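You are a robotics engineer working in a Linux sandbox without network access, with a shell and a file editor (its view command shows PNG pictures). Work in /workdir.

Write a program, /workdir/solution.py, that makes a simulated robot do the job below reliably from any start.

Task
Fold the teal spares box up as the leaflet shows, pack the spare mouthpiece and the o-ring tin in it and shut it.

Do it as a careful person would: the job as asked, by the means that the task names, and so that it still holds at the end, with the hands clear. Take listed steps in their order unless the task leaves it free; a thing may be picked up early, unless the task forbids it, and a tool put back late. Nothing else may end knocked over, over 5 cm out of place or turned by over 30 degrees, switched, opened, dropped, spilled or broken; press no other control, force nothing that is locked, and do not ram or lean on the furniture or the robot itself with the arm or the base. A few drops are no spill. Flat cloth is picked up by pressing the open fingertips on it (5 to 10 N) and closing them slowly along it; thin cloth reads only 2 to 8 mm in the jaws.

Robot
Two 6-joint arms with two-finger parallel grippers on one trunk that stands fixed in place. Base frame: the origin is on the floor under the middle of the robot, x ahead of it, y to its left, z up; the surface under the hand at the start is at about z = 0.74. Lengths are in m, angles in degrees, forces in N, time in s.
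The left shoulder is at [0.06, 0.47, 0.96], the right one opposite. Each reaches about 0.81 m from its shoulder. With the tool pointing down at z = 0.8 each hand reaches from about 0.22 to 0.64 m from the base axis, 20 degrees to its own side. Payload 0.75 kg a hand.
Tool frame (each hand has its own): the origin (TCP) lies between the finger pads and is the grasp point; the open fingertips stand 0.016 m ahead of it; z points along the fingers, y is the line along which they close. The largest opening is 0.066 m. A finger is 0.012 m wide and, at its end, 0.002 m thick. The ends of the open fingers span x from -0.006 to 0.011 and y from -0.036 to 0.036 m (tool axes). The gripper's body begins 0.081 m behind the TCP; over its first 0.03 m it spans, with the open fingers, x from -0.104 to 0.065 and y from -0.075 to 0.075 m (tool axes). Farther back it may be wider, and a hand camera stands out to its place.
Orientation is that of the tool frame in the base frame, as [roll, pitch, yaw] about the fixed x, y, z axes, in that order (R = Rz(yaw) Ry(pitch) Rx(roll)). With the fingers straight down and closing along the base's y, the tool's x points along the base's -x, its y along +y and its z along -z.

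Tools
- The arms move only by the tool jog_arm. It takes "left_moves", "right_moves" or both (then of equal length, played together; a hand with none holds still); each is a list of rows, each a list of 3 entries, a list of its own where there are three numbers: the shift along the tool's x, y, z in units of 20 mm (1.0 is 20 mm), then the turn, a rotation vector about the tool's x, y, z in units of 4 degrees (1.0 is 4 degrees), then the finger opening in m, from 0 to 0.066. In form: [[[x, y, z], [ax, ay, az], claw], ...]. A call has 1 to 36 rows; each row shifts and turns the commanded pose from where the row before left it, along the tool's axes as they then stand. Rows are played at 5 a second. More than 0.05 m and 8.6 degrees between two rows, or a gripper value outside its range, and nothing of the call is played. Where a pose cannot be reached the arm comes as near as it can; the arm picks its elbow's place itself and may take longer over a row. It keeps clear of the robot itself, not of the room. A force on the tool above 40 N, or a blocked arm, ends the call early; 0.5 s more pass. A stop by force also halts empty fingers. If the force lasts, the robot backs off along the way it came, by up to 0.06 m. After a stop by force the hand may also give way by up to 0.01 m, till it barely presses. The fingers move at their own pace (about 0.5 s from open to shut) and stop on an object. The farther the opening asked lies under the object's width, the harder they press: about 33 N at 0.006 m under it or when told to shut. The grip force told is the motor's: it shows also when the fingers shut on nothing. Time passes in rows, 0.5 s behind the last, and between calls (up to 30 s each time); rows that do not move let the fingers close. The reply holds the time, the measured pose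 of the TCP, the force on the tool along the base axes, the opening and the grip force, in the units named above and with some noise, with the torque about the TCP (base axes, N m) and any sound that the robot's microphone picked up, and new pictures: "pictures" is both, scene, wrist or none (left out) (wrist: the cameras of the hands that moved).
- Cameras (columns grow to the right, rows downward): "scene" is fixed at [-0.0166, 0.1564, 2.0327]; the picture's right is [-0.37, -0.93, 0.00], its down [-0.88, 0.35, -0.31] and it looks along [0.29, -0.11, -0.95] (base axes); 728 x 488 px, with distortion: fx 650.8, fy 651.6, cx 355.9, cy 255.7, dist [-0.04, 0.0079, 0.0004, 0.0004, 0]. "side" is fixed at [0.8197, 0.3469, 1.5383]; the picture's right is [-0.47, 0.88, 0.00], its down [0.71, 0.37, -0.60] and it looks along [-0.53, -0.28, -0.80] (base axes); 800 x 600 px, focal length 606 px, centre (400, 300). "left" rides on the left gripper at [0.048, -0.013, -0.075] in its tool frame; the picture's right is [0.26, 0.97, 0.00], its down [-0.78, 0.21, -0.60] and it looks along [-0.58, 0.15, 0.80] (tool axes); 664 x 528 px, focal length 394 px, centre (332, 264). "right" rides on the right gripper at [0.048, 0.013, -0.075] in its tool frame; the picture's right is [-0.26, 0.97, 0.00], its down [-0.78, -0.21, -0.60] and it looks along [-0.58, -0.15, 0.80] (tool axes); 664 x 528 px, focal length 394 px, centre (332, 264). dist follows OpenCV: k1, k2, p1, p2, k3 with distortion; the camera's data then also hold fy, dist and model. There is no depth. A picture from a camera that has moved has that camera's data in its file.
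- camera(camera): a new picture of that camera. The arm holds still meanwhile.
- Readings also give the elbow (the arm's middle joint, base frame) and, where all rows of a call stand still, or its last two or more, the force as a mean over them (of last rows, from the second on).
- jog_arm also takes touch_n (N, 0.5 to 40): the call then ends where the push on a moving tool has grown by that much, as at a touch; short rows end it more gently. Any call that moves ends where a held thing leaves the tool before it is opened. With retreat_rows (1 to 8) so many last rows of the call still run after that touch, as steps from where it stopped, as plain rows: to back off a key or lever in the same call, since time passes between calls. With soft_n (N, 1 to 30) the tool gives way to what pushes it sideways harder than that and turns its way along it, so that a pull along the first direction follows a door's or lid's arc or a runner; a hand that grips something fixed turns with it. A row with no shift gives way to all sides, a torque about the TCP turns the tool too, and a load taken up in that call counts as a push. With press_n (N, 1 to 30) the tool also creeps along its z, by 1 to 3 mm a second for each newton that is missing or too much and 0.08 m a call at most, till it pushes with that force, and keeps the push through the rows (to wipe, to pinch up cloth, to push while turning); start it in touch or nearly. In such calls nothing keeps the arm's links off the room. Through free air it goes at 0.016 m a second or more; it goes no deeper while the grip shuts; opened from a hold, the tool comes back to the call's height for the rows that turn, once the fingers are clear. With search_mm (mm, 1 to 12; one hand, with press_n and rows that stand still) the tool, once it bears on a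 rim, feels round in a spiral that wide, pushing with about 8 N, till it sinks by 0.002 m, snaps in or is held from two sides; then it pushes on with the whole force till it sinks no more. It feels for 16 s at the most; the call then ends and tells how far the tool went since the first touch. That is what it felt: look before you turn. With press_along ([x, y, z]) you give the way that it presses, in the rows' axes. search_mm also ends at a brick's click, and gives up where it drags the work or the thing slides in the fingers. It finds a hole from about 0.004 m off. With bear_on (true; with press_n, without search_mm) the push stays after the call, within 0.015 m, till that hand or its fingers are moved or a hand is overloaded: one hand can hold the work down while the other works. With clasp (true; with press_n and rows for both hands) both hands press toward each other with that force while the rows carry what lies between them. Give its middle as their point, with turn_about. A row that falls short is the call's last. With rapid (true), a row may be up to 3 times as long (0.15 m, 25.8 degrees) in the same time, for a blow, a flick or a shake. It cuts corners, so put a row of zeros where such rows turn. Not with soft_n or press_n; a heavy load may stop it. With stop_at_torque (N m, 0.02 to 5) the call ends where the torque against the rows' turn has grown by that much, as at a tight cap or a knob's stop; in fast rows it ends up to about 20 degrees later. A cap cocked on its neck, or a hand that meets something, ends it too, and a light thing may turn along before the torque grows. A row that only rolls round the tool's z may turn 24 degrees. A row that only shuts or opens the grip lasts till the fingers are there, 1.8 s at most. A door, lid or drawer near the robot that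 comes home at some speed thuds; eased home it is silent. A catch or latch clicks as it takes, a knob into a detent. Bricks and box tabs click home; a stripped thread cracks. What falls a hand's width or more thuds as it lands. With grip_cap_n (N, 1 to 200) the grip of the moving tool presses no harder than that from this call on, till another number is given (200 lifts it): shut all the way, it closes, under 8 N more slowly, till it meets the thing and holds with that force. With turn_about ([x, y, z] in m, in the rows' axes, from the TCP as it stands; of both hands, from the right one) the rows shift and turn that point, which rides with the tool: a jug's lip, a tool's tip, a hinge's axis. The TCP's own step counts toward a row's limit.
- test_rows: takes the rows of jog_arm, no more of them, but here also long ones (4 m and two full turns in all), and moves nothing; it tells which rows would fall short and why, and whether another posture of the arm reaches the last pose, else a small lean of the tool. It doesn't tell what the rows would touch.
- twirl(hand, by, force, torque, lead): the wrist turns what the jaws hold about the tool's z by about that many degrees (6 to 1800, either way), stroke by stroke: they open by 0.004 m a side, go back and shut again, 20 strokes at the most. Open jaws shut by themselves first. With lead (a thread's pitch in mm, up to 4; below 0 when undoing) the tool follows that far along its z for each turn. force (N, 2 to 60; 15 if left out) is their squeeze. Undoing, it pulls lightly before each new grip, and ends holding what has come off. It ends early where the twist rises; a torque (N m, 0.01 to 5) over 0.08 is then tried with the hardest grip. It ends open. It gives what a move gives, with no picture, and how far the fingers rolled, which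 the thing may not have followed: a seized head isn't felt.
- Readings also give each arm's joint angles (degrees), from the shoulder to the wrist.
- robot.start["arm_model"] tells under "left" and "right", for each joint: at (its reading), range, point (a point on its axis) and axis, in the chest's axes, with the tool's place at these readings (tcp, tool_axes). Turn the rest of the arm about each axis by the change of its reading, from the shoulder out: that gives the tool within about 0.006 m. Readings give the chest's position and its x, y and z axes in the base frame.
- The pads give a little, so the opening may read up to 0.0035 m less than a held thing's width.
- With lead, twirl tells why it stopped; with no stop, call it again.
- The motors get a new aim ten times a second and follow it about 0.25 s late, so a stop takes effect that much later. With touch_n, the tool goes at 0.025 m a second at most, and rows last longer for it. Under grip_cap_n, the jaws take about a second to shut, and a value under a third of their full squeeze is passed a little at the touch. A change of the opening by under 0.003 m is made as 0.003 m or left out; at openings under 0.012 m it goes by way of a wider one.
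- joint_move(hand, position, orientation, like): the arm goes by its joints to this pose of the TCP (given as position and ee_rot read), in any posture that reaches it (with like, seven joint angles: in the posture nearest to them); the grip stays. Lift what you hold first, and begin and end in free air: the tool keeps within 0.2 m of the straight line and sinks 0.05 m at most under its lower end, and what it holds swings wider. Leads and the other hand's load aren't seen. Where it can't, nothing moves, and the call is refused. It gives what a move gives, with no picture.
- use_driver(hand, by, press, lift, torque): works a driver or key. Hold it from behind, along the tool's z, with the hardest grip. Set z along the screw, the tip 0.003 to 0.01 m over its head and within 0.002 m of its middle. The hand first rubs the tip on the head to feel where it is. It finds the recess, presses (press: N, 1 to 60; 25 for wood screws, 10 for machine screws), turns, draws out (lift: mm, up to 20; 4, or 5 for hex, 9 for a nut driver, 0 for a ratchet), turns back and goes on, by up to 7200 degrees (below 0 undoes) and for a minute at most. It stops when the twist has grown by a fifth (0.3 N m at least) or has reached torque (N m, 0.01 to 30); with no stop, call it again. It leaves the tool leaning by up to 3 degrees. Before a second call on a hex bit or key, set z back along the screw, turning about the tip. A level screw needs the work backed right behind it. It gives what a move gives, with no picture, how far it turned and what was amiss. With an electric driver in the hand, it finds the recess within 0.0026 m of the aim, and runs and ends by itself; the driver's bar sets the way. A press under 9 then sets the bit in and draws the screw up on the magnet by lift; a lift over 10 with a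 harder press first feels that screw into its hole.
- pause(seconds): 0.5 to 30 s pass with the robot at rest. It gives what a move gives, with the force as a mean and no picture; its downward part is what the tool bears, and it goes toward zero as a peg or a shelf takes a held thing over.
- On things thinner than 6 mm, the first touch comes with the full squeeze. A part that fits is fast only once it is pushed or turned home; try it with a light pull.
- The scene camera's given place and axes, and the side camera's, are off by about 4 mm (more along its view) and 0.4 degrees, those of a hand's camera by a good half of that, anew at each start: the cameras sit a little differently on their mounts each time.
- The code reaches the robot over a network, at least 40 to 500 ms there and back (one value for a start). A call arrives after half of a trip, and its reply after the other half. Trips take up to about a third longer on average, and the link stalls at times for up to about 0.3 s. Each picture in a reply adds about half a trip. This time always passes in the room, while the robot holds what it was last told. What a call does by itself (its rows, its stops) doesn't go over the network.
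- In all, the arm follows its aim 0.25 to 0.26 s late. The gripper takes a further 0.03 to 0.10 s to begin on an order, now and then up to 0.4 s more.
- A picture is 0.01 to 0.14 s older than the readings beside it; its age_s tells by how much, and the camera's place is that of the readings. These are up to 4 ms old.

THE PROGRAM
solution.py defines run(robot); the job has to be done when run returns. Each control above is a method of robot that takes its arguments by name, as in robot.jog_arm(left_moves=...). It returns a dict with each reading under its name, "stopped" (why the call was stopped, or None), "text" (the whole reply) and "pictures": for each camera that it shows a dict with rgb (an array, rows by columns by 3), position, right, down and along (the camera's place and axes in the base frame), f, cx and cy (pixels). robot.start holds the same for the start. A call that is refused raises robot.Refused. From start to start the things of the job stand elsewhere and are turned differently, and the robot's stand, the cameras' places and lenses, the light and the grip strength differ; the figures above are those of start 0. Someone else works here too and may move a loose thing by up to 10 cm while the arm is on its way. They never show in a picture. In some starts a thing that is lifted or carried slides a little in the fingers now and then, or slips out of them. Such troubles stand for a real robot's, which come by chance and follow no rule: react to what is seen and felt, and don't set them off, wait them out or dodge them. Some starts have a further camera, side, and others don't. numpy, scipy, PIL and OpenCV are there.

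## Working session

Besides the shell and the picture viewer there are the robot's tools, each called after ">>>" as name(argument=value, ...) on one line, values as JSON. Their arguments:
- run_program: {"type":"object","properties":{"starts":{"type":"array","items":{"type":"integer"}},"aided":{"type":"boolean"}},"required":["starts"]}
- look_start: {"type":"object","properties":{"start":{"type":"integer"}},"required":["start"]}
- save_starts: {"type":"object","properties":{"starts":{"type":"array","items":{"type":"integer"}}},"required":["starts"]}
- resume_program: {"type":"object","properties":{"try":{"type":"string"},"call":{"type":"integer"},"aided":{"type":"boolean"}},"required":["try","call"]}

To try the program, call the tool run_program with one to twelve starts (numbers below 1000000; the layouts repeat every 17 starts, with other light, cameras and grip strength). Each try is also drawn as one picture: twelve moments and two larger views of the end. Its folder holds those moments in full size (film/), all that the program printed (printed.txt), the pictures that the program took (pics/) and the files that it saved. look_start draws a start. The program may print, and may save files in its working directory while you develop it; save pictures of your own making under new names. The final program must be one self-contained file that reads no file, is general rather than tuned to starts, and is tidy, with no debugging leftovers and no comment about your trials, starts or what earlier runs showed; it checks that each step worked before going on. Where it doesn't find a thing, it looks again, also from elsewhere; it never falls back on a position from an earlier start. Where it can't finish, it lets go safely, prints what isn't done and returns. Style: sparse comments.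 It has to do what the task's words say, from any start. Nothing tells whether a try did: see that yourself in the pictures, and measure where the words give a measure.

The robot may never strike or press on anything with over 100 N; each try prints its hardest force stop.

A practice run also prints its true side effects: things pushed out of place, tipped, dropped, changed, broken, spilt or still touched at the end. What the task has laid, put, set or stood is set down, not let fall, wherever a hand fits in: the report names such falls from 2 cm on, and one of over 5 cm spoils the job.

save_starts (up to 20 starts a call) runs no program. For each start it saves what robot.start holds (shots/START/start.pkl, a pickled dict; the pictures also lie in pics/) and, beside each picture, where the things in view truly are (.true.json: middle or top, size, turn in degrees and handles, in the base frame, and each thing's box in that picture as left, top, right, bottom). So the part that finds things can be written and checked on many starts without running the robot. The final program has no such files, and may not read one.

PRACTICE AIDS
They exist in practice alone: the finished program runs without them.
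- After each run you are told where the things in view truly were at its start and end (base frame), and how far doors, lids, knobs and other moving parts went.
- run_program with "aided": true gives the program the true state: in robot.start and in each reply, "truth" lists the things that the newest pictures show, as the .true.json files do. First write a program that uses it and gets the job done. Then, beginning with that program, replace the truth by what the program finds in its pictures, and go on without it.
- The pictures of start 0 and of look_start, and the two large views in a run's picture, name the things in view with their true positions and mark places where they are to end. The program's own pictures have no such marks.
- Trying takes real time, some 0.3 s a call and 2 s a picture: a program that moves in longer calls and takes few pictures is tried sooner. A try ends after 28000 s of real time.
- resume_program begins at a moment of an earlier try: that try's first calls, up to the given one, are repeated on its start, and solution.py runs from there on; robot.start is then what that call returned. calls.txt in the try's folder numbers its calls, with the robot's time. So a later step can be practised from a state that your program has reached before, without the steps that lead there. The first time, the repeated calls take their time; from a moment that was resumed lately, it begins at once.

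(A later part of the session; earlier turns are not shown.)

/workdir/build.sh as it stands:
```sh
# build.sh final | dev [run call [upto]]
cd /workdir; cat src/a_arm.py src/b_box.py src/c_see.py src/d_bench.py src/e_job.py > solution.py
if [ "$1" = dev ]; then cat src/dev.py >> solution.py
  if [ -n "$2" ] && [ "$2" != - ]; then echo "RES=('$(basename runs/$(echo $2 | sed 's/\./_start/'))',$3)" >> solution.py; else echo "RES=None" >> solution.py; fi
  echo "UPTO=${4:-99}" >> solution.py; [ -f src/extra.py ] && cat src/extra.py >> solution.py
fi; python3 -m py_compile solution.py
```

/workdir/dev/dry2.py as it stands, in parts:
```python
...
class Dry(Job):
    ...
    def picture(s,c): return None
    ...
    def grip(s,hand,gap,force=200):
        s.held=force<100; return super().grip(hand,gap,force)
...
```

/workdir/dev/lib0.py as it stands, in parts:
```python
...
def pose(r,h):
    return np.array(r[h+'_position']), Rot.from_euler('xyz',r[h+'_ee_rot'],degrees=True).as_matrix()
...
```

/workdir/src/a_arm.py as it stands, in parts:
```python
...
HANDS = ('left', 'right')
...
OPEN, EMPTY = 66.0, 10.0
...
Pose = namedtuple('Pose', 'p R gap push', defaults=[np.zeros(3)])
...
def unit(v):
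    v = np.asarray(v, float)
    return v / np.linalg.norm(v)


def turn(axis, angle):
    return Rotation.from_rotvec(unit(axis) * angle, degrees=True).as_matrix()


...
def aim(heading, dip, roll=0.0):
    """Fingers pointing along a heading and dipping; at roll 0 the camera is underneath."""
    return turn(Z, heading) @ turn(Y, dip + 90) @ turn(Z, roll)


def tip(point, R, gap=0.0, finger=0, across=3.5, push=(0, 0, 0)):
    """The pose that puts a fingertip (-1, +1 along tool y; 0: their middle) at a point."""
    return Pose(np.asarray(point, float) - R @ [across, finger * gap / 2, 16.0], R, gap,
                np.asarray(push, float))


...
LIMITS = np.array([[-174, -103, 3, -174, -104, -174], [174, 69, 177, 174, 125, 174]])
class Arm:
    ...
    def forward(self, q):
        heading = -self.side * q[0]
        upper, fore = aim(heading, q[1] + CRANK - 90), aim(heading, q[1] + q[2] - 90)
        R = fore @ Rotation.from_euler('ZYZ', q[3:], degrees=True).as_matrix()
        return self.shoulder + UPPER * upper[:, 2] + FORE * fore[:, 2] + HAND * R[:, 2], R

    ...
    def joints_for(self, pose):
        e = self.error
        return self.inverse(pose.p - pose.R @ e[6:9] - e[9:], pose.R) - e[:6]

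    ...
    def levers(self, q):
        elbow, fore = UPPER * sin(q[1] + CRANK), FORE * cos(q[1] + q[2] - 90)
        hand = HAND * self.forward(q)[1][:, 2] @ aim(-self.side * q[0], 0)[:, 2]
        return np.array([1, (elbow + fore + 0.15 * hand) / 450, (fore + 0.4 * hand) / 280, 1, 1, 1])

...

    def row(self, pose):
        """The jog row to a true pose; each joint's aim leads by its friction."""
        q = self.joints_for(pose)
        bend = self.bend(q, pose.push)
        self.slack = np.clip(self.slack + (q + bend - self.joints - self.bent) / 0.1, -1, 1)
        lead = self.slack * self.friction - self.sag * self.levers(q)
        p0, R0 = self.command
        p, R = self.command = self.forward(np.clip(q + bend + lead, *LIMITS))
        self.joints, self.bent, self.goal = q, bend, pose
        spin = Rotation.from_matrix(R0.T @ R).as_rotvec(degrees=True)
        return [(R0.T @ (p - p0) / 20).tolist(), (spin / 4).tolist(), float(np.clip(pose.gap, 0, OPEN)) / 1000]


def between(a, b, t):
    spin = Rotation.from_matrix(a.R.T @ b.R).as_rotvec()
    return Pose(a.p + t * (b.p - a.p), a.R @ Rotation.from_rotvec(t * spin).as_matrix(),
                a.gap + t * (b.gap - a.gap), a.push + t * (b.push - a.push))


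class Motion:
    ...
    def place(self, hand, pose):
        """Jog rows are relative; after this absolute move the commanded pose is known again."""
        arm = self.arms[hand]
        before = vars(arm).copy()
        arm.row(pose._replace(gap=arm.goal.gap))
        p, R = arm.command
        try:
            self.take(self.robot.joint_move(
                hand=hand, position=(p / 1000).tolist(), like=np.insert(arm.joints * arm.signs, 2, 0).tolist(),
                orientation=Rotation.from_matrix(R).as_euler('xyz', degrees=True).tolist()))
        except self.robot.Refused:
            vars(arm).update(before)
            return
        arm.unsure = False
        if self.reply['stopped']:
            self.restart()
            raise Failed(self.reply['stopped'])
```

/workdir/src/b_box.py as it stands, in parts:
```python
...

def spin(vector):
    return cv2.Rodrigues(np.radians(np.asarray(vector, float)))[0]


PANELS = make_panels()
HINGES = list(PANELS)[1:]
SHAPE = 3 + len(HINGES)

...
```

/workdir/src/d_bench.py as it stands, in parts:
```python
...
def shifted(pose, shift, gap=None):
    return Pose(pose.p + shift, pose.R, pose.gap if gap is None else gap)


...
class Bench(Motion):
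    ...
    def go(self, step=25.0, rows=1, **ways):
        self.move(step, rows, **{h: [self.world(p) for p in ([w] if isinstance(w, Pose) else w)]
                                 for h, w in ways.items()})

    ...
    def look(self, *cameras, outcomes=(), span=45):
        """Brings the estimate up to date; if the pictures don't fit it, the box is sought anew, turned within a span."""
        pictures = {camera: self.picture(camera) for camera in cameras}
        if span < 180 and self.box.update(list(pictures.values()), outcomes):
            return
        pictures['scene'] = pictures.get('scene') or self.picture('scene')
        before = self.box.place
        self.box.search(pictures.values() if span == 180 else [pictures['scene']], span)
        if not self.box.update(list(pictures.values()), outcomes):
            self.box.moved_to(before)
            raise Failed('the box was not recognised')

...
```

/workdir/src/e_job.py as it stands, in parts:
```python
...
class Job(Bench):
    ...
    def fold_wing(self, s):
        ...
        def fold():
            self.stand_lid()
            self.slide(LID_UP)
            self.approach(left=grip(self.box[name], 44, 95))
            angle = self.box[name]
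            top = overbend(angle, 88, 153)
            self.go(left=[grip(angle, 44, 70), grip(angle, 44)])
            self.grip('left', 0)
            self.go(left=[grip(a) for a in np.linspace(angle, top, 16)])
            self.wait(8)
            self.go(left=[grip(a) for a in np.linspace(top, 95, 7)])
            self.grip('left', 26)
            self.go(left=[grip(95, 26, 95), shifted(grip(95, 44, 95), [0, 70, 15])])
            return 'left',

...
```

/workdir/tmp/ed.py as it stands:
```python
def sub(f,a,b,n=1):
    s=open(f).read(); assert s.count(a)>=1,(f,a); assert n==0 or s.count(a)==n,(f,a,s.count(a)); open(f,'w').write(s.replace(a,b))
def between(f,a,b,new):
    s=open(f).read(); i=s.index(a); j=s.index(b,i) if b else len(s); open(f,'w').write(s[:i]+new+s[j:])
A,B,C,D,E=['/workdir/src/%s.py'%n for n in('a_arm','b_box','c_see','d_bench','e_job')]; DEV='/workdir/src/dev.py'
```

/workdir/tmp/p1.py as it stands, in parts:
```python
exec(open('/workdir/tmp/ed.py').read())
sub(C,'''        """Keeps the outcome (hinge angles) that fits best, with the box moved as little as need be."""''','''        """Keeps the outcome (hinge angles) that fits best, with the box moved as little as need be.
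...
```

View /workdir/tmp/a.png

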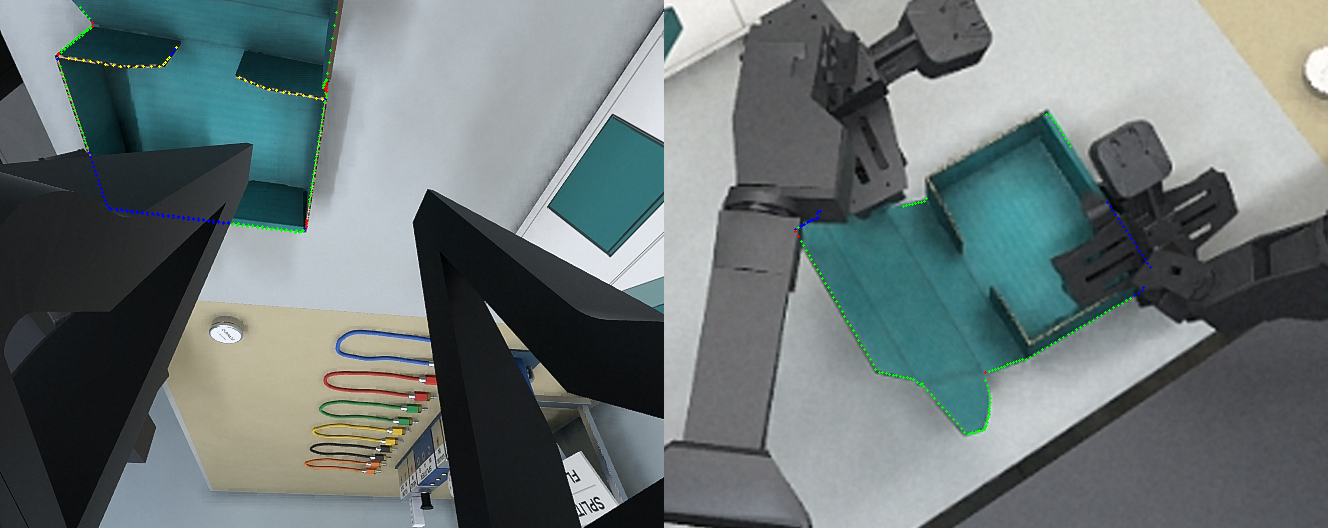

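```bash
cd /workdir && cat > tmp/e70.py <<'EOF'
exec(open('/workdir/tmp/ed.py').read())
between(A,'    def row(self, pose):','def between(a, b, t):','''    def aim_at(self, pose):
        """The pose to command for a true pose; each joint's aim leads by its friction."""
        q = self.joints_for(pose)
        bend = self.bend(q, pose.push)
        self.slack = np.clip(self.slack + (q + bend - self.joints - self.bent) / 0.1, -1, 1)
        lead = self.slack * self.friction - self.sag * self.levers(q)
        self.joints, self.bent, self.goal = q, bend, pose
        return self.forward(np.clip(q + bend + lead, *LIMITS))

    def row(self, pose):
        """The jog row toward a true pose; what exceeds a row's length is left to the next."""
        (p0, R0), (p, R) = self.command, self.aim_at(pose)
        shift, twist = R0.T @ (p - p0), Rotation.from_matrix(R0.T @ R).as_rotvec(degrees=True)
        shift, twist = np.array([shift, twist]) / max(1, np.linalg.norm(shift) / 49, np.linalg.norm(twist) / 8.4)
        self.command = p0 + R0 @ shift, R0 @ spin(twist)
        return [(shift / 20).tolist(), (twist / 4).tolist(), float(np.clip(pose.gap, 0, OPEN)) / 1000]


''')
sub(A,'''        arm.row(pose._replace(gap=arm.goal.gap))
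        p, R = arm.command
''','''        p, R = arm.command = arm.aim_at(pose._replace(gap=arm.goal.gap))
''')
sub(B,'''def spin(vector):
    return cv2.Rodrigues(np.radians(np.asarray(vector, float)))[0]


''','')
sub(A,'''def turn(axis, angle):
    return Rotation.from_rotvec(unit(axis) * angle, degrees=True).as_matrix()
''','''def spin(vector):
    return cv2.Rodrigues(np.radians(np.asarray(vector, float)))[0]


def turn(axis, angle):
    return spin(unit(axis) * angle)
''')
sub(A,'''    spin = Rotation.from_matrix(a.R.T @ b.R).as_rotvec()
    return Pose(a.p + t * (b.p - a.p), a.R @ Rotation.from_rotvec(t * spin).as_matrix(),
                a.gap + t * (b.gap - a.gap), a.push + t * (b.push - a.push))
''','''    twist = Rotation.from_matrix(a.R.T @ b.R).as_rotvec(degrees=True)
    return Pose(a.p + t * (b.p - a.p), a.R @ spin(t * twist), a.gap + t * (b.gap - a.gap),
                a.push + t * (b.push - a.push))
''')
sub(D,'''        pictures['scene'] = pictures.get('scene') or self.picture('scene')
''','''        pictures = {camera: pictures.get(camera) or self.picture(camera) for camera in (*HANDS, 'scene')}
''')
sub(E,'''            self.go(left=[grip(95, 26, 95), shifted(grip(95, 44, 95), [0, 70, 15])])
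''','''            self.go(left=[grip(95, 26, 95), shifted(grip(95, 26, 95), [0, 70, 15]),
                          tip([0, 270, 200], aim(-90, 62), OPEN)])
''')
EOF
python3 tmp/e70.py && sh build.sh dev && python3 dev/dry2.py 0 8 2>&1 | tail -20
```

```text
   lift_edge.rise 149 side- {'lq5': 15}
   fold.go 158 side- {'lq5': 15}
   fold.go 164 side- {'lq5': 15, 'hh': 8}
   fold.go 166 side- {'lq5': 15, 'hh': 11}
   fold.watch 167 side- {'lq5': 15}
   roll.go 229  {'hh': 4}
   roll.go 233  {'hh': 12}
   roll.go 240  {'hh': 5}
   fold_flap.go 366  {'lbox': 2}
   fold_flap.go 368  {'lbox': 2}
   shut.go 489  {'lbox': 0}
   shut.go 491  {'lbox': 0}
   shut.go 492  {'lbox': 0}
   shut.go 493  {'lbox': 0}
   shut.go 495  {'lbox': 0}
   shut.go 496  {'lbox': 1}
   shut.go 497  {'lbox': 2}
   shut.go 500  {'lbox': 2}
   shut.watch 502  {'lfbox': 1}
layout 8 calls 436 rows 2504 pics 118
```

>>> run_program(starts=[25,17,18,20,22,24,26,27,28,29,30,32], aided=true)

```text
start 25: the program ran to its end; ended at 1120 s after 551 calls; force stops 0; side effects: none; picture: runs/070_start25/film.png
truly, at the start (base frame, m): teal spares box middle [0.478, -0.001, 0.741], turned -10.0 degrees; spare mouthpiece middle [0.455, 0.326, 0.749], turned 5.0 degrees; teal spares box inside top [0.478, 0.0, 0.742], turned -10.0 degrees; o-ring tin middle [0.461, -0.217, 0.748], turned -93.0 degrees; teal spares box left lid wing middle [0.412, 0.186, 0.741], turned to 0.0 degrees (shut 90.0, open 0.0); teal spares box left back ear middle [0.387, 0.102, 0.741], turned to 0.0 degrees (shut 90.0, open 0.0); teal spares box lid middle [0.507, 0.166, 0.741], turned to -0.0 degrees (shut 90.0, open 0.0); teal spares box lid flap middle [0.521, 0.243, 0.741], turned to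 -0.0 degrees (shut 90.0, open 0.0); teal spares box left front ear middle [0.357, -0.068, 0.741], turned to -0.0 degrees (shut 90.0, open 0.0); teal spares box back wall middle [0.493, 0.084, 0.741], turned to -0.0 degrees (shut 90.0, open 0.0); teal spares box left side middle [0.371, 0.017, 0.741], turned to -0.0 degrees (shut 90.0, open 0.0); teal spares box wall top middle [0.458, -0.116, 0.741], turned to -0.0 degrees (shut 90.0, open 0.0); teal spares box inner wall middle [0.453, -0.144, 0.741], turned to -0.0 degrees (shut 90.0, open 0.0); teal spares box front wall middle [0.463, -0.087, 0.741], turned to -0.0 degrees (shut 90.0, open 0.0); teal spares box right lid wing middle [0.604, 0.152, 0.741], turned to 0.0 degrees (shut 90.0, open 0.0); teal spares box right back ear middle [0.599, 0.065, 0.741], turned to 0.0 degrees (shut 90.0, open 0.0)
truly, at the end (base frame, m): teal spares box middle [0.353, -0.01, 0.741], turned -2.0 degrees; spare mouthpiece middle [0.324, -0.006, 0.751], turned 89.0 degrees; teal spares box inside top [0.354, -0.009, 0.742], turned -2.0 degrees; o-ring tin middle [0.39, -0.009, 0.75], turned -97.0 degrees; teal spares box lid flap middle [0.355, 0.04, 0.901], turned to 57.9 degrees (shut 90.0, open 0.0); teal spares box wall top middle [0.351, -0.068, 0.795], turned to 89.7 degrees (shut 90.0, open 0.0); teal spares box lid middle [0.356, 0.072, 0.838], turned to 50.2 degrees (shut 90.0, open 0.0); teal spares box front wall middle [0.351, -0.07, 0.768], turned to 89.5 degrees (shut 90.0, open 0.0); teal spares box inner wall middle [0.352, -0.065, 0.768], turned to 89.5 degrees (shut 90.0, open 0.0); teal spares box right front ear middle [0.403, -0.069, 0.768], turned to 89.6 degrees (shut 90.0, open 0.0); teal spares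 box left lid wing middle [0.278, 0.055, 0.837], turned to 89.1 degrees (shut 90.0, open 0.0); teal spares box left front ear middle [0.299, -0.065, 0.768], turned to 89.6 degrees (shut 90.0, open 0.0); teal spares box right lid wing middle [0.433, 0.049, 0.837], turned to 89.0 degrees (shut 90.0, open 0.0); teal spares box back wall middle [0.356, 0.067, 0.762], turned to 51.2 degrees (shut 90.0, open 0.0); teal spares box right side middle [0.435, -0.013, 0.768], turned to 89.2 degrees (shut 90.0, open 0.0); teal spares box left side middle [0.272, -0.007, 0.768], turned to 89.2 degrees (shut 90.0, open 0.0)
truly, parts that move: teal spares box left lid wing turns from 90 (shut) to 0 (open) degrees: 0 at the start, 0 to 152 on the way, 89.1 at the end; teal spares box left back ear turns from 90 (shut) to 0 (open) degrees: 0 at the start, -23.8 to 149.8 on the way, 88.8 at the end; teal spares box lid turns from 90 (shut) to 0 (open) degrees: -0 at the start, -0.4 to 85 on the way, 50.2 at the end; teal spares box lid flap turns from 90 (shut) to 0 (open) degrees: -0 at the start, -13.3 to 99.8 on the way, 57.9 at the end; teal spares box left front ear turns from 90 (shut) to 0 (open) degrees: -0 at the start, -23.8 to 149.7 on the way, 89.6 at the end; teal spares box back wall turns from 90 (shut) to 0 (open) degrees: -0 at the start, -2.3 to 90.8 on the way, 51.2 at the end; teal spares box left side turns from 90 (shut) to 0 (open) degrees: -0 at the start, -0 to 147.7 on the way, 89.2 at the end; teal spares box wall top turns from 90 (shut) to 0 (open) degrees: -0 at the start, -0.7 to 101.8 on the way, 89.7 at the end
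Stopped: could not shut the lid. Not done: shut the lid.
retries: ['slide the blank into reach x3', 'latch the front wall x2', 'shut the lid x4'] calls 551 pics 145 real 1834s cpu 108s 10:03:48

start 17: the program ran to its end; ended at 955 s after 485 calls; force stops 0; side effects: none; picture: runs/070_start17/film.png
truly, at the start (base frame, m): teal spares box middle [0.359, -0.03, 0.741], turned -12.0 degrees; spare mouthpiece middle [0.379, 0.291, 0.749], turned 10.0 degrees; teal spares box inside top [0.359, -0.029, 0.742], turned -12.0 degrees; o-ring tin middle [0.393, -0.251, 0.748], turned -88.0 degrees; teal spares box inner wall middle [0.328, -0.172, 0.741], turned to -0.0 degrees (shut 90.0, open 0.0); teal spares box wall top middle [0.335, -0.144, 0.741], turned to -0.0 degrees (shut 90.0, open 0.0); teal spares box front wall middle [0.341, -0.115, 0.741], turned to -0.0 degrees (shut 90.0, open 0.0); teal spares box right front ear middle [0.446, -0.138, 0.741], turned to -0.0 degrees (shut 90.0, open 0.0); teal spares box right side middle [0.465, -0.053, 0.741], turned to -0.0 degrees (shut 90.0, open 0.0); teal spares box left front ear middle [0.236, -0.092, 0.741], turned to -0.0 degrees (shut 90.0, open 0.0); teal spares box left back ear middle [0.272, 0.077, 0.741], turned to 0.0 degrees (shut 90.0, open 0.0); teal spares box left lid wing middle [0.301, 0.159, 0.741], turned to 0.0 degrees (shut 90.0, open 0.0); teal spares box back wall middle [0.378, 0.054, 0.741], turned to -0.0 degrees (shut 90.0, open 0.0); teal spares box left side middle [0.254, -0.007, 0.741], turned to -0.0 degrees (shut 90.0, open 0.0); teal spares box lid middle [0.395, 0.135, 0.741], turned to -0.0 degrees (shut 90.0, open 0.0); teal spares box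 right back ear middle [0.483, 0.031, 0.741], turned to 0.0 degrees (shut 90.0, open 0.0)
truly, at the end (base frame, m): teal spares box middle [0.355, -0.009, 0.741], turned -1.0 degrees; spare mouthpiece middle [0.33, -0.006, 0.751], turned 89.0 degrees; teal spares box inside top [0.355, -0.008, 0.742], turned -1.0 degrees; o-ring tin middle [0.392, -0.007, 0.75], turned -89.0 degrees; teal spares box wall top middle [0.354, -0.067, 0.795], turned to 90.7 degrees (shut 90.0, open 0.0); teal spares box front wall middle [0.353, -0.069, 0.768], turned to 89.5 degrees (shut 90.0, open 0.0); teal spares box inner wall middle [0.354, -0.064, 0.768], turned to 88.6 degrees (shut 90.0, open 0.0); teal spares box lid flap middle [0.354, -0.06, 0.769], turned to 86.3 degrees (shut 90.0, open 0.0); teal spares box right front ear middle [0.405, -0.068, 0.768], turned to 89.6 degrees (shut 90.0, open 0.0); teal spares box left front ear middle [0.302, -0.066, 0.768], turned to 89.6 degrees (shut 90.0, open 0.0); teal spares box lid middle [0.355, -0.004, 0.794], turned to 93.6 degrees (shut 90.0, open 0.0); teal spares box right lid wing middle [0.432, -0.008, 0.773], turned to 89.4 degrees (shut 90.0, open 0.0); teal spares box left lid wing middle [0.277, -0.005, 0.773], turned to 90.5 degrees (shut 90.0, open 0.0); teal spares box right side middle [0.436, -0.011, 0.768], turned to 90.0 degrees (shut 90.0, open 0.0); teal spares box left side middle [0.274, -0.008, 0.768], turned to 90.0 degrees (shut 90.0, open 0.0); teal spares box back wall middle [0.356, 0.051, 0.768], turned to 87.8 degrees (shut 90.0, open 0.0)
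truly, parts that move: teal spares box inner wall turns from 90 (shut) to 0 (open) degrees: -0 at the start, -0 to 107.5 on the way, 88.6 at the end; teal spares box wall top turns from 90 (shut) to 0 (open) degrees: -0 at the start, -0.7 to 101.9 on the way, 90.7 at the end; teal spares box front wall turns from 90 (shut) to 0 (open) degrees: -0 at the start, -0.8 to 90.4 on the way, 89.5 at the end; teal spares box right front ear turns from 90 (shut) to 0 (open) degrees: -0 at the start, -21.3 to 150.5 on the way, 89.6 at the end; teal spares box right side turns from 90 (shut) to 0 (open) degrees: -0 at the start, -0 to 146.9 on the way, 90 at the end; teal spares box left front ear turns from 90 (shut) to 0 (open) degrees: -0 at the start, -27.7 to 149.6 on the way, 89.6 at the end; teal spares box left back ear turns from 90 (shut) to 0 (open) degrees: 0 at the start, -27.7 to 149.4 on the way, 89.5 at the end; teal spares box left lid wing turns from 90 (shut) to 0 (open) degrees: 0 at the start, 0 to 152.7 on the way, 90.5 at the end
The box is folded, packed and shut.
retries: ['slide the blank into reach x2', 'latch the front wall x2'] calls 485 pics 127 real 1529s cpu 73s 10:03:18

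start 18: the program ran to its end; ended at 1061 s after 493 calls; force stops 1, the hardest at 40 N; side effects: none; picture: runs/070_start18/film.png
truly, at the start (base frame, m): teal spares box middle [0.298, 0.014, 0.741], turned 23.0 degrees; spare mouthpiece middle [0.315, 0.303, 0.749], turned 6.0 degrees; teal spares box inside top [0.297, 0.015, 0.742], turned 23.0 degrees; o-ring tin middle [0.345, -0.228, 0.748], turned -112.0 degrees; teal spares box inner wall middle [0.355, -0.119, 0.741], turned to -0.0 degrees (shut 90.0, open 0.0); teal spares box wall top middle [0.344, -0.092, 0.741], turned to -0.0 degrees (shut 90.0, open 0.0); teal spares box front wall middle [0.332, -0.065, 0.741], turned to -0.0 degrees (shut 90.0, open 0.0); teal spares box right lid wing middle [0.319, 0.212, 0.741], turned to 0.0 degrees (shut 90.0, open 0.0); teal spares box right front ear middle [0.431, -0.022, 0.741], turned to -0.0 degrees (shut 90.0, open 0.0); teal spares box right back ear middle [0.362, 0.136, 0.741], turned to 0.0 degrees (shut 90.0, open 0.0); teal spares box left front ear middle [0.233, -0.108, 0.741], turned to -0.0 degrees (shut 90.0, open 0.0); teal spares box lid middle [0.23, 0.17, 0.741], turned to -0.0 degrees (shut 90.0, open 0.0); teal spares box lid flap middle [0.199, 0.242, 0.741], turned to -0.0 degrees (shut 90.0, open 0.0); teal spares box right side middle [0.397, 0.057, 0.741], turned to -0.0 degrees (shut 90.0, open 0.0); teal spares box back wall middle [0.263, 0.094, 0.741], turned to -0.0 degrees (shut 90.0, open 0.0); teal spares box left side middle [0.198, -0.029, 0.741], turned to -0.0 degrees (shut 90.0, open 0.0)
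truly, at the end (base frame, m): teal spares box middle [0.346, -0.011, 0.741], turned -2.0 degrees; spare mouthpiece middle [0.317, -0.008, 0.751], turned 90.0 degrees; teal spares box inside top [0.346, -0.009, 0.742], turned -2.0 degrees; o-ring tin middle [0.381, -0.009, 0.75], turned -113.0 degrees; teal spares box wall top middle [0.344, -0.068, 0.795], turned to 89.7 degrees (shut 90.0, open 0.0); teal spares box front wall middle [0.344, -0.07, 0.768], turned to 89.5 degrees (shut 90.0, open 0.0); teal spares box inner wall middle [0.344, -0.065, 0.768], turned to 89.6 degrees (shut 90.0, open 0.0); teal spares box lid flap middle [0.344, -0.062, 0.768], turned to 85.5 degrees (shut 90.0, open 0.0); teal spares box right front ear middle [0.396, -0.07, 0.768], turned to 89.6 degrees (shut 90.0, open 0.0); teal spares box left front ear middle [0.292, -0.066, 0.768], turned to 89.6 degrees (shut 90.0, open 0.0); teal spares box lid middle [0.346, -0.005, 0.793], turned to 94.3 degrees (shut 90.0, open 0.0); teal spares box right lid wing middle [0.424, -0.01, 0.773], turned to 88.8 degrees (shut 90.0, open 0.0); teal spares box left lid wing middle [0.268, -0.005, 0.773], turned to 89.7 degrees (shut 90.0, open 0.0); teal spares box right side middle [0.427, -0.013, 0.768], turned to 89.9 degrees (shut 90.0, open 0.0); teal spares box left side middle [0.265, -0.008, 0.768], turned to 89.9 degrees (shut 90.0, open 0.0); teal spares box back wall middle [0.348, 0.05, 0.768], turned to 87.9 degrees (shut 90.0, open 0.0)
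truly, parts that move: teal spares box inner wall turns from 90 (shut) to 0 (open) degrees: -0 at the start, -0 to 108.8 on the way, 89.6 at the end; teal spares box wall top turns from 90 (shut) to 0 (open) degrees: -0 at the start, -0.6 to 100.8 on the way, 89.7 at the end; teal spares box front wall turns from 90 (shut) to 0 (open) degrees: -0 at the start, -2.8 to 90.5 on the way, 89.5 at the end; teal spares box right lid wing turns from 90 (shut) to 0 (open) degrees: 0 at the start, 0 to 151.3 on the way, 88.8 at the end; teal spares box right front ear turns from 90 (shut) to 0 (open) degrees: -0 at the start, -22.9 to 149.2 on the way, 89.6 at the end; teal spares box right back ear turns from 90 (shut) to 0 (open) degrees: 0 at the start, -22.9 to 150.4 on the way, 89.5 at the end; teal spares box left front ear turns from 90 (shut) to 0 (open) degrees: -0 at the start, -26.6 to 150.1 on the way, 89.6 at the end; teal spares box lid turns from 90 (shut) to 0 (open) degrees: -0 at the start, -0.4 to 94.3 on the way, 94.3 at the end
fold an ear: stopped in row 2 (right hand): the force on the tool passed its limit at 40 N (the readings are from after the stop); the commanded pose is now the measured one
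The box is folded, packed and shut.
retries: ['fold a side wall x2', 'fold an ear x2', 'latch the front wall x2'] calls 493 pics 126 real 1590s cpu 63s 10:04:32

start 20: the program ran to its end; ended at 983 s after 502 calls; force stops 0; side effects: none; picture: runs/070_start20/film.png
truly, at the start (base frame, m): teal spares box middle [0.377, -0.002, 0.741], turned 25.0 degrees; spare mouthpiece middle [0.377, 0.295, 0.749], turned -4.0 degrees; teal spares box inside top [0.377, -0.001, 0.742], turned 25.0 degrees; o-ring tin middle [0.372, -0.233, 0.748], turned -104.0 degrees; teal spares box right lid wing middle [0.393, 0.196, 0.741], turned to 0.0 degrees (shut 90.0, open 0.0); teal spares box right back ear middle [0.439, 0.122, 0.741], turned to 0.0 degrees (shut 90.0, open 0.0); teal spares box lid middle [0.306, 0.152, 0.741], turned to -0.0 degrees (shut 90.0, open 0.0); teal spares box lid flap middle [0.272, 0.223, 0.741], turned to -0.0 degrees (shut 90.0, open 0.0); teal spares box left front ear middle [0.317, -0.126, 0.741], turned to -0.0 degrees (shut 90.0, open 0.0); teal spares box back wall middle [0.341, 0.077, 0.741], turned to -0.0 degrees (shut 90.0, open 0.0); teal spares box left side middle [0.28, -0.048, 0.741], turned to -0.0 degrees (shut 90.0, open 0.0); teal spares box front wall middle [0.414, -0.081, 0.741], turned to -0.0 degrees (shut 90.0, open 0.0); teal spares box wall top middle [0.427, -0.107, 0.741], turned to -0.0 degrees (shut 90.0, open 0.0); teal spares box inner wall middle [0.439, -0.133, 0.741], turned to -0.0 degrees (shut 90.0, open 0.0); teal spares box right side middle [0.475, 0.044, 0.741], turned to -0.0 degrees (shut 90.0, open 0.0); teal spares box left lid wing middle [0.216, 0.113, 0.741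], turned to 0.0 degrees (shut 90.0, open 0.0)
truly, at the end (base frame, m): teal spares box middle [0.349, -0.007, 0.741], turned -1.0 degrees; teal spares box inside top [0.349, -0.006, 0.742], turned -1.0 degrees; o-ring tin middle [0.382, -0.005, 0.75], turned -105.0 degrees; teal spares box wall top middle [0.348, -0.065, 0.795], turned to 90.1 degrees (shut 90.0, open 0.0); teal spares box front wall middle [0.348, -0.067, 0.768], turned to 89.5 degrees (shut 90.0, open 0.0); teal spares box inner wall middle [0.348, -0.062, 0.768], turned to 89.1 degrees (shut 90.0, open 0.0); teal spares box lid flap middle [0.348, -0.058, 0.768], turned to 85.8 degrees (shut 90.0, open 0.0); teal spares box right front ear middle [0.4, -0.066, 0.768], turned to 89.6 degrees (shut 90.0, open 0.0); teal spares box left front ear middle [0.296, -0.063, 0.768], turned to 89.6 degrees (shut 90.0, open 0.0); teal spares box lid middle [0.349, -0.001, 0.793], turned to 94.1 degrees (shut 90.0, open 0.0); teal spares box right lid wing middle [0.427, -0.006, 0.773], turned to 89.4 degrees (shut 90.0, open 0.0); teal spares box right side middle [0.43, -0.009, 0.768], turned to 90.0 degrees (shut 90.0, open 0.0); teal spares box left lid wing middle [0.272, -0.002, 0.773], turned to 89.7 degrees (shut 90.0, open 0.0); teal spares box left side middle [0.268, -0.005, 0.768], turned to 89.9 degrees (shut 90.0, open 0.0); teal spares box back wall middle [0.351, 0.054, 0.768], turned to 87.9 degrees (shut 90.0, open 0.0); teal spares box right back ear middle [0.403, 0.049, 0.768], turned to 89.5 degrees (shut 90.0, open 0.0)
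truly, parts that move: teal spares box right lid wing turns from 90 (shut) to 0 (open) degrees: 0 at the start, 0 to 151.6 on the way, 89.4 at the end; teal spares box right back ear turns from 90 (shut) to 0 (open) degrees: 0 at the start, -26.4 to 150 on the way, 89.5 at the end; teal spares box lid turns from 90 (shut) to 0 (open) degrees: -0 at the start, -0.4 to 94.1 on the way, 94.1 at the end; teal spares box lid flap turns from 90 (shut) to 0 (open) degrees: -0 at the start, -14.5 to 112.4 on the way, 85.8 at the end; teal spares box left front ear turns from 90 (shut) to 0 (open) degrees: -0 at the start, -27.4 to 150.2 on the way, 89.6 at the end; teal spares box back wall turns from 90 (shut) to 0 (open) degrees: -0 at the start, -2.1 to 90.5 on the way, 87.9 at the end; teal spares box left side turns from 90 (shut) to 0 (open) degrees: -0 at the start, -0 to 148.9 on the way, 89.9 at the end; teal spares box front wall turns from 90 (shut) to 0 (open) degrees: -0 at the start, -0.7 to 90.4 on the way, 89.5 at the end
The box is folded, packed and shut.
retries: ['fold a side wall x2', 'slide the blank into reach x2', 'latch the front wall x2'] calls 502 pics 131 real 1529s cpu 62s 10:03:52

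start 22: the program ran to its end; ended at 1093 s after 456 calls; force stops 0; side effects: none; picture: runs/070_start22/film.png
truly, at the start (base frame, m): teal spares box middle [0.323, 0.05, 0.741], turned 28.0 degrees; spare mouthpiece middle [0.398, 0.337, 0.749], turned -25.0 degrees; teal spares box inside top [0.322, 0.051, 0.742], turned 28.0 degrees; o-ring tin middle [0.378, -0.184, 0.748], turned -100.0 degrees; teal spares box inner wall middle [0.391, -0.078, 0.741], turned to -0.0 degrees (shut 90.0, open 0.0); teal spares box wall top middle [0.377, -0.053, 0.741], turned to -0.0 degrees (shut 90.0, open 0.0); teal spares box left front ear middle [0.268, -0.077, 0.741], turned to -0.0 degrees (shut 90.0, open 0.0); teal spares box front wall middle [0.364, -0.027, 0.741], turned to -0.0 degrees (shut 90.0, open 0.0); teal spares box left side middle [0.227, -0.001, 0.741], turned to -0.0 degrees (shut 90.0, open 0.0); teal spares box right front ear middle [0.459, 0.024, 0.741], turned to -0.0 degrees (shut 90.0, open 0.0); teal spares box right lid wing middle [0.328, 0.248, 0.741], turned to 0.0 degrees (shut 90.0, open 0.0); teal spares box right back ear middle [0.378, 0.176, 0.741], turned to 0.0 degrees (shut 90.0, open 0.0); teal spares box right side middle [0.418, 0.1, 0.741], turned to -0.0 degrees (shut 90.0, open 0.0); teal spares box lid middle [0.244, 0.2, 0.741], turned to -0.0 degrees (shut 90.0, open 0.0); teal spares box left back ear middle [0.187, 0.075, 0.741], turned to 0.0 degrees (shut 90.0, open 0.0); teal spares box back wall middle [0.282, 0.126, 0.741], turned to -0.0 degrees (shut 90.0, open 0.0)
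truly, at the end (base frame, m): teal spares box middle [0.349, -0.01, 0.741], turned 0.0 degrees; spare mouthpiece middle [0.318, -0.007, 0.751], turned 89.0 degrees; teal spares box inside top [0.349, -0.008, 0.742], turned 0.0 degrees; o-ring tin middle [0.382, -0.008, 0.75], turned -101.0 degrees; teal spares box wall top middle [0.348, -0.067, 0.795], turned to 89.4 degrees (shut 90.0, open 0.0); teal spares box front wall middle [0.348, -0.069, 0.768], turned to 89.5 degrees (shut 90.0, open 0.0); teal spares box inner wall middle [0.348, -0.064, 0.768], turned to 89.9 degrees (shut 90.0, open 0.0); teal spares box lid flap middle [0.348, -0.061, 0.769], turned to 86.2 degrees (shut 90.0, open 0.0); teal spares box right front ear middle [0.4, -0.067, 0.768], turned to 89.6 degrees (shut 90.0, open 0.0); teal spares box left front ear middle [0.297, -0.067, 0.768], turned to 89.6 degrees (shut 90.0, open 0.0); teal spares box lid middle [0.349, -0.004, 0.793], turned to 93.7 degrees (shut 90.0, open 0.0); teal spares box right lid wing middle [0.426, -0.007, 0.773], turned to 90.1 degrees (shut 90.0, open 0.0); teal spares box left lid wing middle [0.271, -0.006, 0.773], turned to 90.2 degrees (shut 90.0, open 0.0); teal spares box right side middle [0.43, -0.01, 0.768], turned to 89.6 degrees (shut 90.0, open 0.0); teal spares box left side middle [0.267, -0.009, 0.768], turned to 89.7 degrees (shut 90.0, open 0.0); teal spares box back wall middle [0.349, 0.051, 0.768], turned to 87.8 degrees (shut 90.0, open 0.0)
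truly, parts that move: teal spares box inner wall turns from 90 (shut) to 0 (open) degrees: -0 at the start, -0.3 to 107.6 on the way, 89.9 at the end; teal spares box wall top turns from 90 (shut) to 0 (open) degrees: -0 at the start, -0.8 to 101.5 on the way, 89.4 at the end; teal spares box left front ear turns from 90 (shut) to 0 (open) degrees: -0 at the start, -24.9 to 150 on the way, 89.6 at the end; teal spares box front wall turns from 90 (shut) to 0 (open) degrees: -0 at the start, -0.9 to 90.5 on the way, 89.5 at the end; teal spares box left side turns from 90 (shut) to 0 (open) degrees: -0 at the start, -0 to 148.1 on the way, 89.7 at the end; teal spares box right front ear turns from 90 (shut) to 0 (open) degrees: -0 at the start, -21.2 to 148.7 on the way, 89.6 at the end; teal spares box right lid wing turns from 90 (shut) to 0 (open) degrees: 0 at the start, 0 to 152.3 on the way, 90.1 at the end; teal spares box right back ear turns from 90 (shut) to 0 (open) degrees: 0 at the start, -21.1 to 150.4 on the way, 89.5 at the end
The box is folded, packed and shut.
retries: ['latch the front wall x2'] calls 456 pics 120 real 1729s cpu 74s 10:03:18

start 24: the program ran to its end; ended at 999 s after 504 calls; force stops 0; side effects: none; picture: runs/070_start24/film.png
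truly, at the start (base frame, m): teal spares box middle [0.384, 0.059, 0.741], turned -34.0 degrees; spare mouthpiece middle [0.39, 0.362, 0.749], turned -5.0 degrees; teal spares box inside top [0.385, 0.06, 0.742], turned -34.0 degrees; o-ring tin middle [0.389, -0.169, 0.748], turned -80.0 degrees; teal spares box left lid wing middle [0.398, 0.257, 0.741], turned to 0.0 degrees (shut 90.0, open 0.0); teal spares box lid flap middle [0.521, 0.266, 0.741], turned to -0.0 degrees (shut 90.0, open 0.0); teal spares box wall top middle [0.32, -0.038, 0.741], turned to -0.0 degrees (shut 90.0, open 0.0); teal spares box front wall middle [0.336, -0.013, 0.741], turned to -0.0 degrees (shut 90.0, open 0.0); teal spares box inner wall middle [0.304, -0.062, 0.741], turned to -0.0 degrees (shut 90.0, open 0.0); teal spares box right front ear middle [0.426, -0.073, 0.741], turned to -0.0 degrees (shut 90.0, open 0.0); teal spares box lid middle [0.478, 0.2, 0.741], turned to -0.0 degrees (shut 90.0, open 0.0); teal spares box left back ear middle [0.342, 0.19, 0.741], turned to 0.0 degrees (shut 90.0, open 0.0); teal spares box right side middle [0.474, -0.001, 0.741], turned to -0.0 degrees (shut 90.0, open 0.0); teal spares box left front ear middle [0.246, 0.046, 0.741], turned to -0.0 degrees (shut 90.0, open 0.0); teal spares box back wall middle [0.432, 0.131, 0.741], turned to -0.0 degrees (shut 90.0, open 0.0); teal spares box left side middle [0.294, 0.119, 0.741], turned to -0.0 degrees (shut 90.0, open 0.0)
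truly, at the end (base frame, m): teal spares box middle [0.353, -0.008, 0.741], turned -1.0 degrees; spare mouthpiece middle [0.328, -0.004, 0.751], turned 89.0 degrees; teal spares box inside top [0.353, -0.007, 0.742], turned -1.0 degrees; o-ring tin middle [0.388, -0.006, 0.75], turned -80.0 degrees; teal spares box wall top middle [0.353, -0.066, 0.795], turned to 89.8 degrees (shut 90.0, open 0.0); teal spares box front wall middle [0.353, -0.068, 0.768], turned to 89.5 degrees (shut 90.0, open 0.0); teal spares box inner wall middle [0.353, -0.063, 0.768], turned to 89.4 degrees (shut 90.0, open 0.0); teal spares box lid flap middle [0.353, -0.059, 0.77], turned to 86.9 degrees (shut 90.0, open 0.0); teal spares box right front ear middle [0.405, -0.066, 0.768], turned to 89.6 degrees (shut 90.0, open 0.0); teal spares box left front ear middle [0.301, -0.065, 0.768], turned to 89.6 degrees (shut 90.0, open 0.0); teal spares box lid middle [0.353, -0.002, 0.794], turned to 93.0 degrees (shut 90.0, open 0.0); teal spares box right lid wing middle [0.431, -0.006, 0.774], turned to 89.7 degrees (shut 90.0, open 0.0); teal spares box left lid wing middle [0.276, -0.005, 0.774], turned to 90.3 degrees (shut 90.0, open 0.0); teal spares box right side middle [0.435, -0.009, 0.768], turned to 89.8 degrees (shut 90.0, open 0.0); teal spares box left side middle [0.272, -0.007, 0.768], turned to 90.1 degrees (shut 90.0, open 0.0); teal spares box back wall middle [0.354, 0.053, 0.768], turned to 87.8 degrees (shut 90.0, open 0.0)
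truly, parts that move: teal spares box left lid wing turns from 90 (shut) to 0 (open) degrees: 0 at the start, 0 to 152.2 on the way, 90.3 at the end; teal spares box lid flap turns from 90 (shut) to 0 (open) degrees: -0 at the start, -16.2 to 123.7 on the way, 86.9 at the end; teal spares box wall top turns from 90 (shut) to 0 (open) degrees: -0 at the start, -0.7 to 101.9 on the way, 89.8 at the end; teal spares box front wall turns from 90 (shut) to 0 (open) degrees: -0 at the start, -2.9 to 90.4 on the way, 89.5 at the end; teal spares box inner wall turns from 90 (shut) to 0 (open) degrees: -0 at the start, -0 to 108.2 on the way, 89.4 at the end; teal spares box right front ear turns from 90 (shut) to 0 (open) degrees: -0 at the start, -21.7 to 148.9 on the way, 89.6 at the end; teal spares box lid turns from 90 (shut) to 0 (open) degrees: -0 at the start, -0.5 to 93 on the way, 93 at the end; teal spares box left back ear turns from 90 (shut) to 0 (open) degrees: 0 at the start, -27.7 to 150 on the way, 89.5 at the end
The box is folded, packed and shut.
retries: ['slide the blank into reach x2', 'slide the blank into reach x4', 'latch the front wall x2'] calls 504 pics 134 real 1587s cpu 79s 10:04:29

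start 26: the program ran to its end; ended at 1098 s after 465 calls; force stops 0; side effects: none; picture: runs/070_start26/film.png
truly, at the start (base frame, m): teal spares box middle [0.304, 0.042, 0.741], turned 7.0 degrees; spare mouthpiece middle [0.32, 0.355, 0.749], turned 0.0 degrees; teal spares box inside top [0.304, 0.043, 0.742], turned 7.0 degrees; o-ring tin middle [0.341, -0.187, 0.748], turned -64.0 degrees; teal spares box right lid wing middle [0.38, 0.225, 0.741], turned to 0.0 degrees (shut 90.0, open 0.0); teal spares box lid flap middle [0.274, 0.289, 0.741], turned to -0.0 degrees (shut 90.0, open 0.0); teal spares box lid middle [0.284, 0.21, 0.741], turned to -0.0 degrees (shut 90.0, open 0.0); teal spares box right back ear middle [0.401, 0.14, 0.741], turned to 0.0 degrees (shut 90.0, open 0.0); spares box leaflet middle [0.622, 0.146, 0.873], turned -81.0 degrees; teal spares box back wall middle [0.294, 0.128, 0.741], turned to -0.0 degrees (shut 90.0, open 0.0); teal spares box wall top middle [0.318, -0.073, 0.741], turned to -0.0 degrees (shut 90.0, open 0.0); teal spares box front wall middle [0.315, -0.044, 0.741], turned to -0.0 degrees (shut 90.0, open 0.0); teal spares box inner wall middle [0.322, -0.102, 0.741], turned to -0.0 degrees (shut 90.0, open 0.0); teal spares box left front ear middle [0.208, -0.057, 0.741], turned to -0.0 degrees (shut 90.0, open 0.0); teal spares box left lid wing middle [0.186, 0.202, 0.741], turned to 0.0 degrees (shut 90.0, open 0.0); teal spares box left side middle [0.197, 0.029, 0.741], turned to -0.0 degrees (shut 90.0, open 0.0)
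truly, at the end (base frame, m): teal spares box middle [0.35, -0.01, 0.741], turned -1.0 degrees; spare mouthpiece middle [0.323, -0.007, 0.751], turned 89.0 degrees; teal spares box inside top [0.35, -0.009, 0.742], turned -1.0 degrees; o-ring tin middle [0.385, -0.01, 0.75], turned -65.0 degrees; teal spares box wall top middle [0.349, -0.068, 0.795], turned to 91.6 degrees (shut 90.0, open 0.0); teal spares box front wall middle [0.349, -0.07, 0.768], turned to 89.5 degrees (shut 90.0, open 0.0); teal spares box inner wall middle [0.349, -0.065, 0.768], turned to 87.6 degrees (shut 90.0, open 0.0); teal spares box lid flap middle [0.349, -0.062, 0.77], turned to 86.7 degrees (shut 90.0, open 0.0); teal spares box right front ear middle [0.401, -0.069, 0.768], turned to 89.6 degrees (shut 90.0, open 0.0); teal spares box left front ear middle [0.297, -0.067, 0.768], turned to 89.6 degrees (shut 90.0, open 0.0); teal spares box lid middle [0.35, -0.005, 0.794], turned to 93.1 degrees (shut 90.0, open 0.0); teal spares box right lid wing middle [0.428, -0.01, 0.774], turned to 89.8 degrees (shut 90.0, open 0.0); teal spares box left lid wing middle [0.273, -0.006, 0.774], turned to 90.7 degrees (shut 90.0, open 0.0); teal spares box right side middle [0.431, -0.012, 0.768], turned to 89.9 degrees (shut 90.0, open 0.0); teal spares box left side middle [0.269, -0.009, 0.768], turned to 89.8 degrees (shut 90.0, open 0.0); teal spares box back wall middle [0.352, 0.05, 0.768], turned to 87.8 degrees (shut 90.0, open 0.0)
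truly, parts that move: teal spares box right lid wing turns from 90 (shut) to 0 (open) degrees: 0 at the start, 0 to 151.4 on the way, 89.8 at the end; teal spares box lid flap turns from 90 (shut) to 0 (open) degrees: -0 at the start, -17.2 to 116.2 on the way, 86.7 at the end; teal spares box lid turns from 90 (shut) to 0 (open) degrees: -0 at the start, -0.4 to 93.1 on the way, 93.1 at the end; teal spares box right back ear turns from 90 (shut) to 0 (open) degrees: 0 at the start, -27.7 to 150.6 on the way, 89.5 at the end; teal spares box back wall turns from 90 (shut) to 0 (open) degrees: -0 at the start, -1.1 to 90.5 on the way, 87.8 at the end; teal spares box wall top turns from 90 (shut) to 0 (open) degrees: -0 at the start, -0.6 to 101.5 on the way, 91.6 at the end; teal spares box front wall turns from 90 (shut) to 0 (open) degrees: -0 at the start, -0.6 to 90.5 on the way, 89.5 at the end; teal spares box inner wall turns from 90 (shut) to 0 (open) degrees: -0 at the start, -0 to 107.7 on the way, 87.6 at the end
The box is folded, packed and shut.
retries: ['fold a side wall x2', 'latch the front wall x2'] calls 465 pics 122 real 1717s cpu 62s 10:03:18

start 27: the program ran to its end; ended at 1065 s after 522 calls; force stops 0; side effects: none; picture: runs/070_start27/film.png
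truly, at the start (base frame, m): teal spares box middle [0.425, -0.092, 0.741], turned -12.0 degrees; spare mouthpiece middle [0.459, 0.229, 0.749], turned -25.0 degrees; teal spares box inside top [0.425, -0.091, 0.742], turned -12.0 degrees; o-ring tin middle [0.49, -0.318, 0.748], turned -66.0 degrees; teal spares box left back ear middle [0.338, 0.015, 0.741], turned to 0.0 degrees (shut 90.0, open 0.0); teal spares box left lid wing middle [0.367, 0.098, 0.741], turned to 0.0 degrees (shut 90.0, open 0.0); teal spares box left front ear middle [0.301, -0.154, 0.741], turned to -0.0 degrees (shut 90.0, open 0.0); teal spares box front wall middle [0.406, -0.177, 0.741], turned to -0.0 degrees (shut 90.0, open 0.0); teal spares box wall top middle [0.4, -0.205, 0.741], turned to -0.0 degrees (shut 90.0, open 0.0); teal spares box left side middle [0.319, -0.069, 0.741], turned to -0.0 degrees (shut 90.0, open 0.0); teal spares box inner wall middle [0.394, -0.234, 0.741], turned to -0.0 degrees (shut 90.0, open 0.0); teal spares box back wall middle [0.443, -0.007, 0.741], turned to -0.0 degrees (shut 90.0, open 0.0); teal spares box lid middle [0.461, 0.074, 0.741], turned to -0.0 degrees (shut 90.0, open 0.0); teal spares box lid flap middle [0.478, 0.151, 0.741], turned to -0.0 degrees (shut 90.0, open 0.0); teal spares box right front ear middle [0.512, -0.2, 0.741], turned to -0.0 degrees (shut 90.0, open 0.0); teal spares box right side middle [0.531, -0.115, 0.741], turned to -0.0 degrees (shut 90.0, open 0.0)
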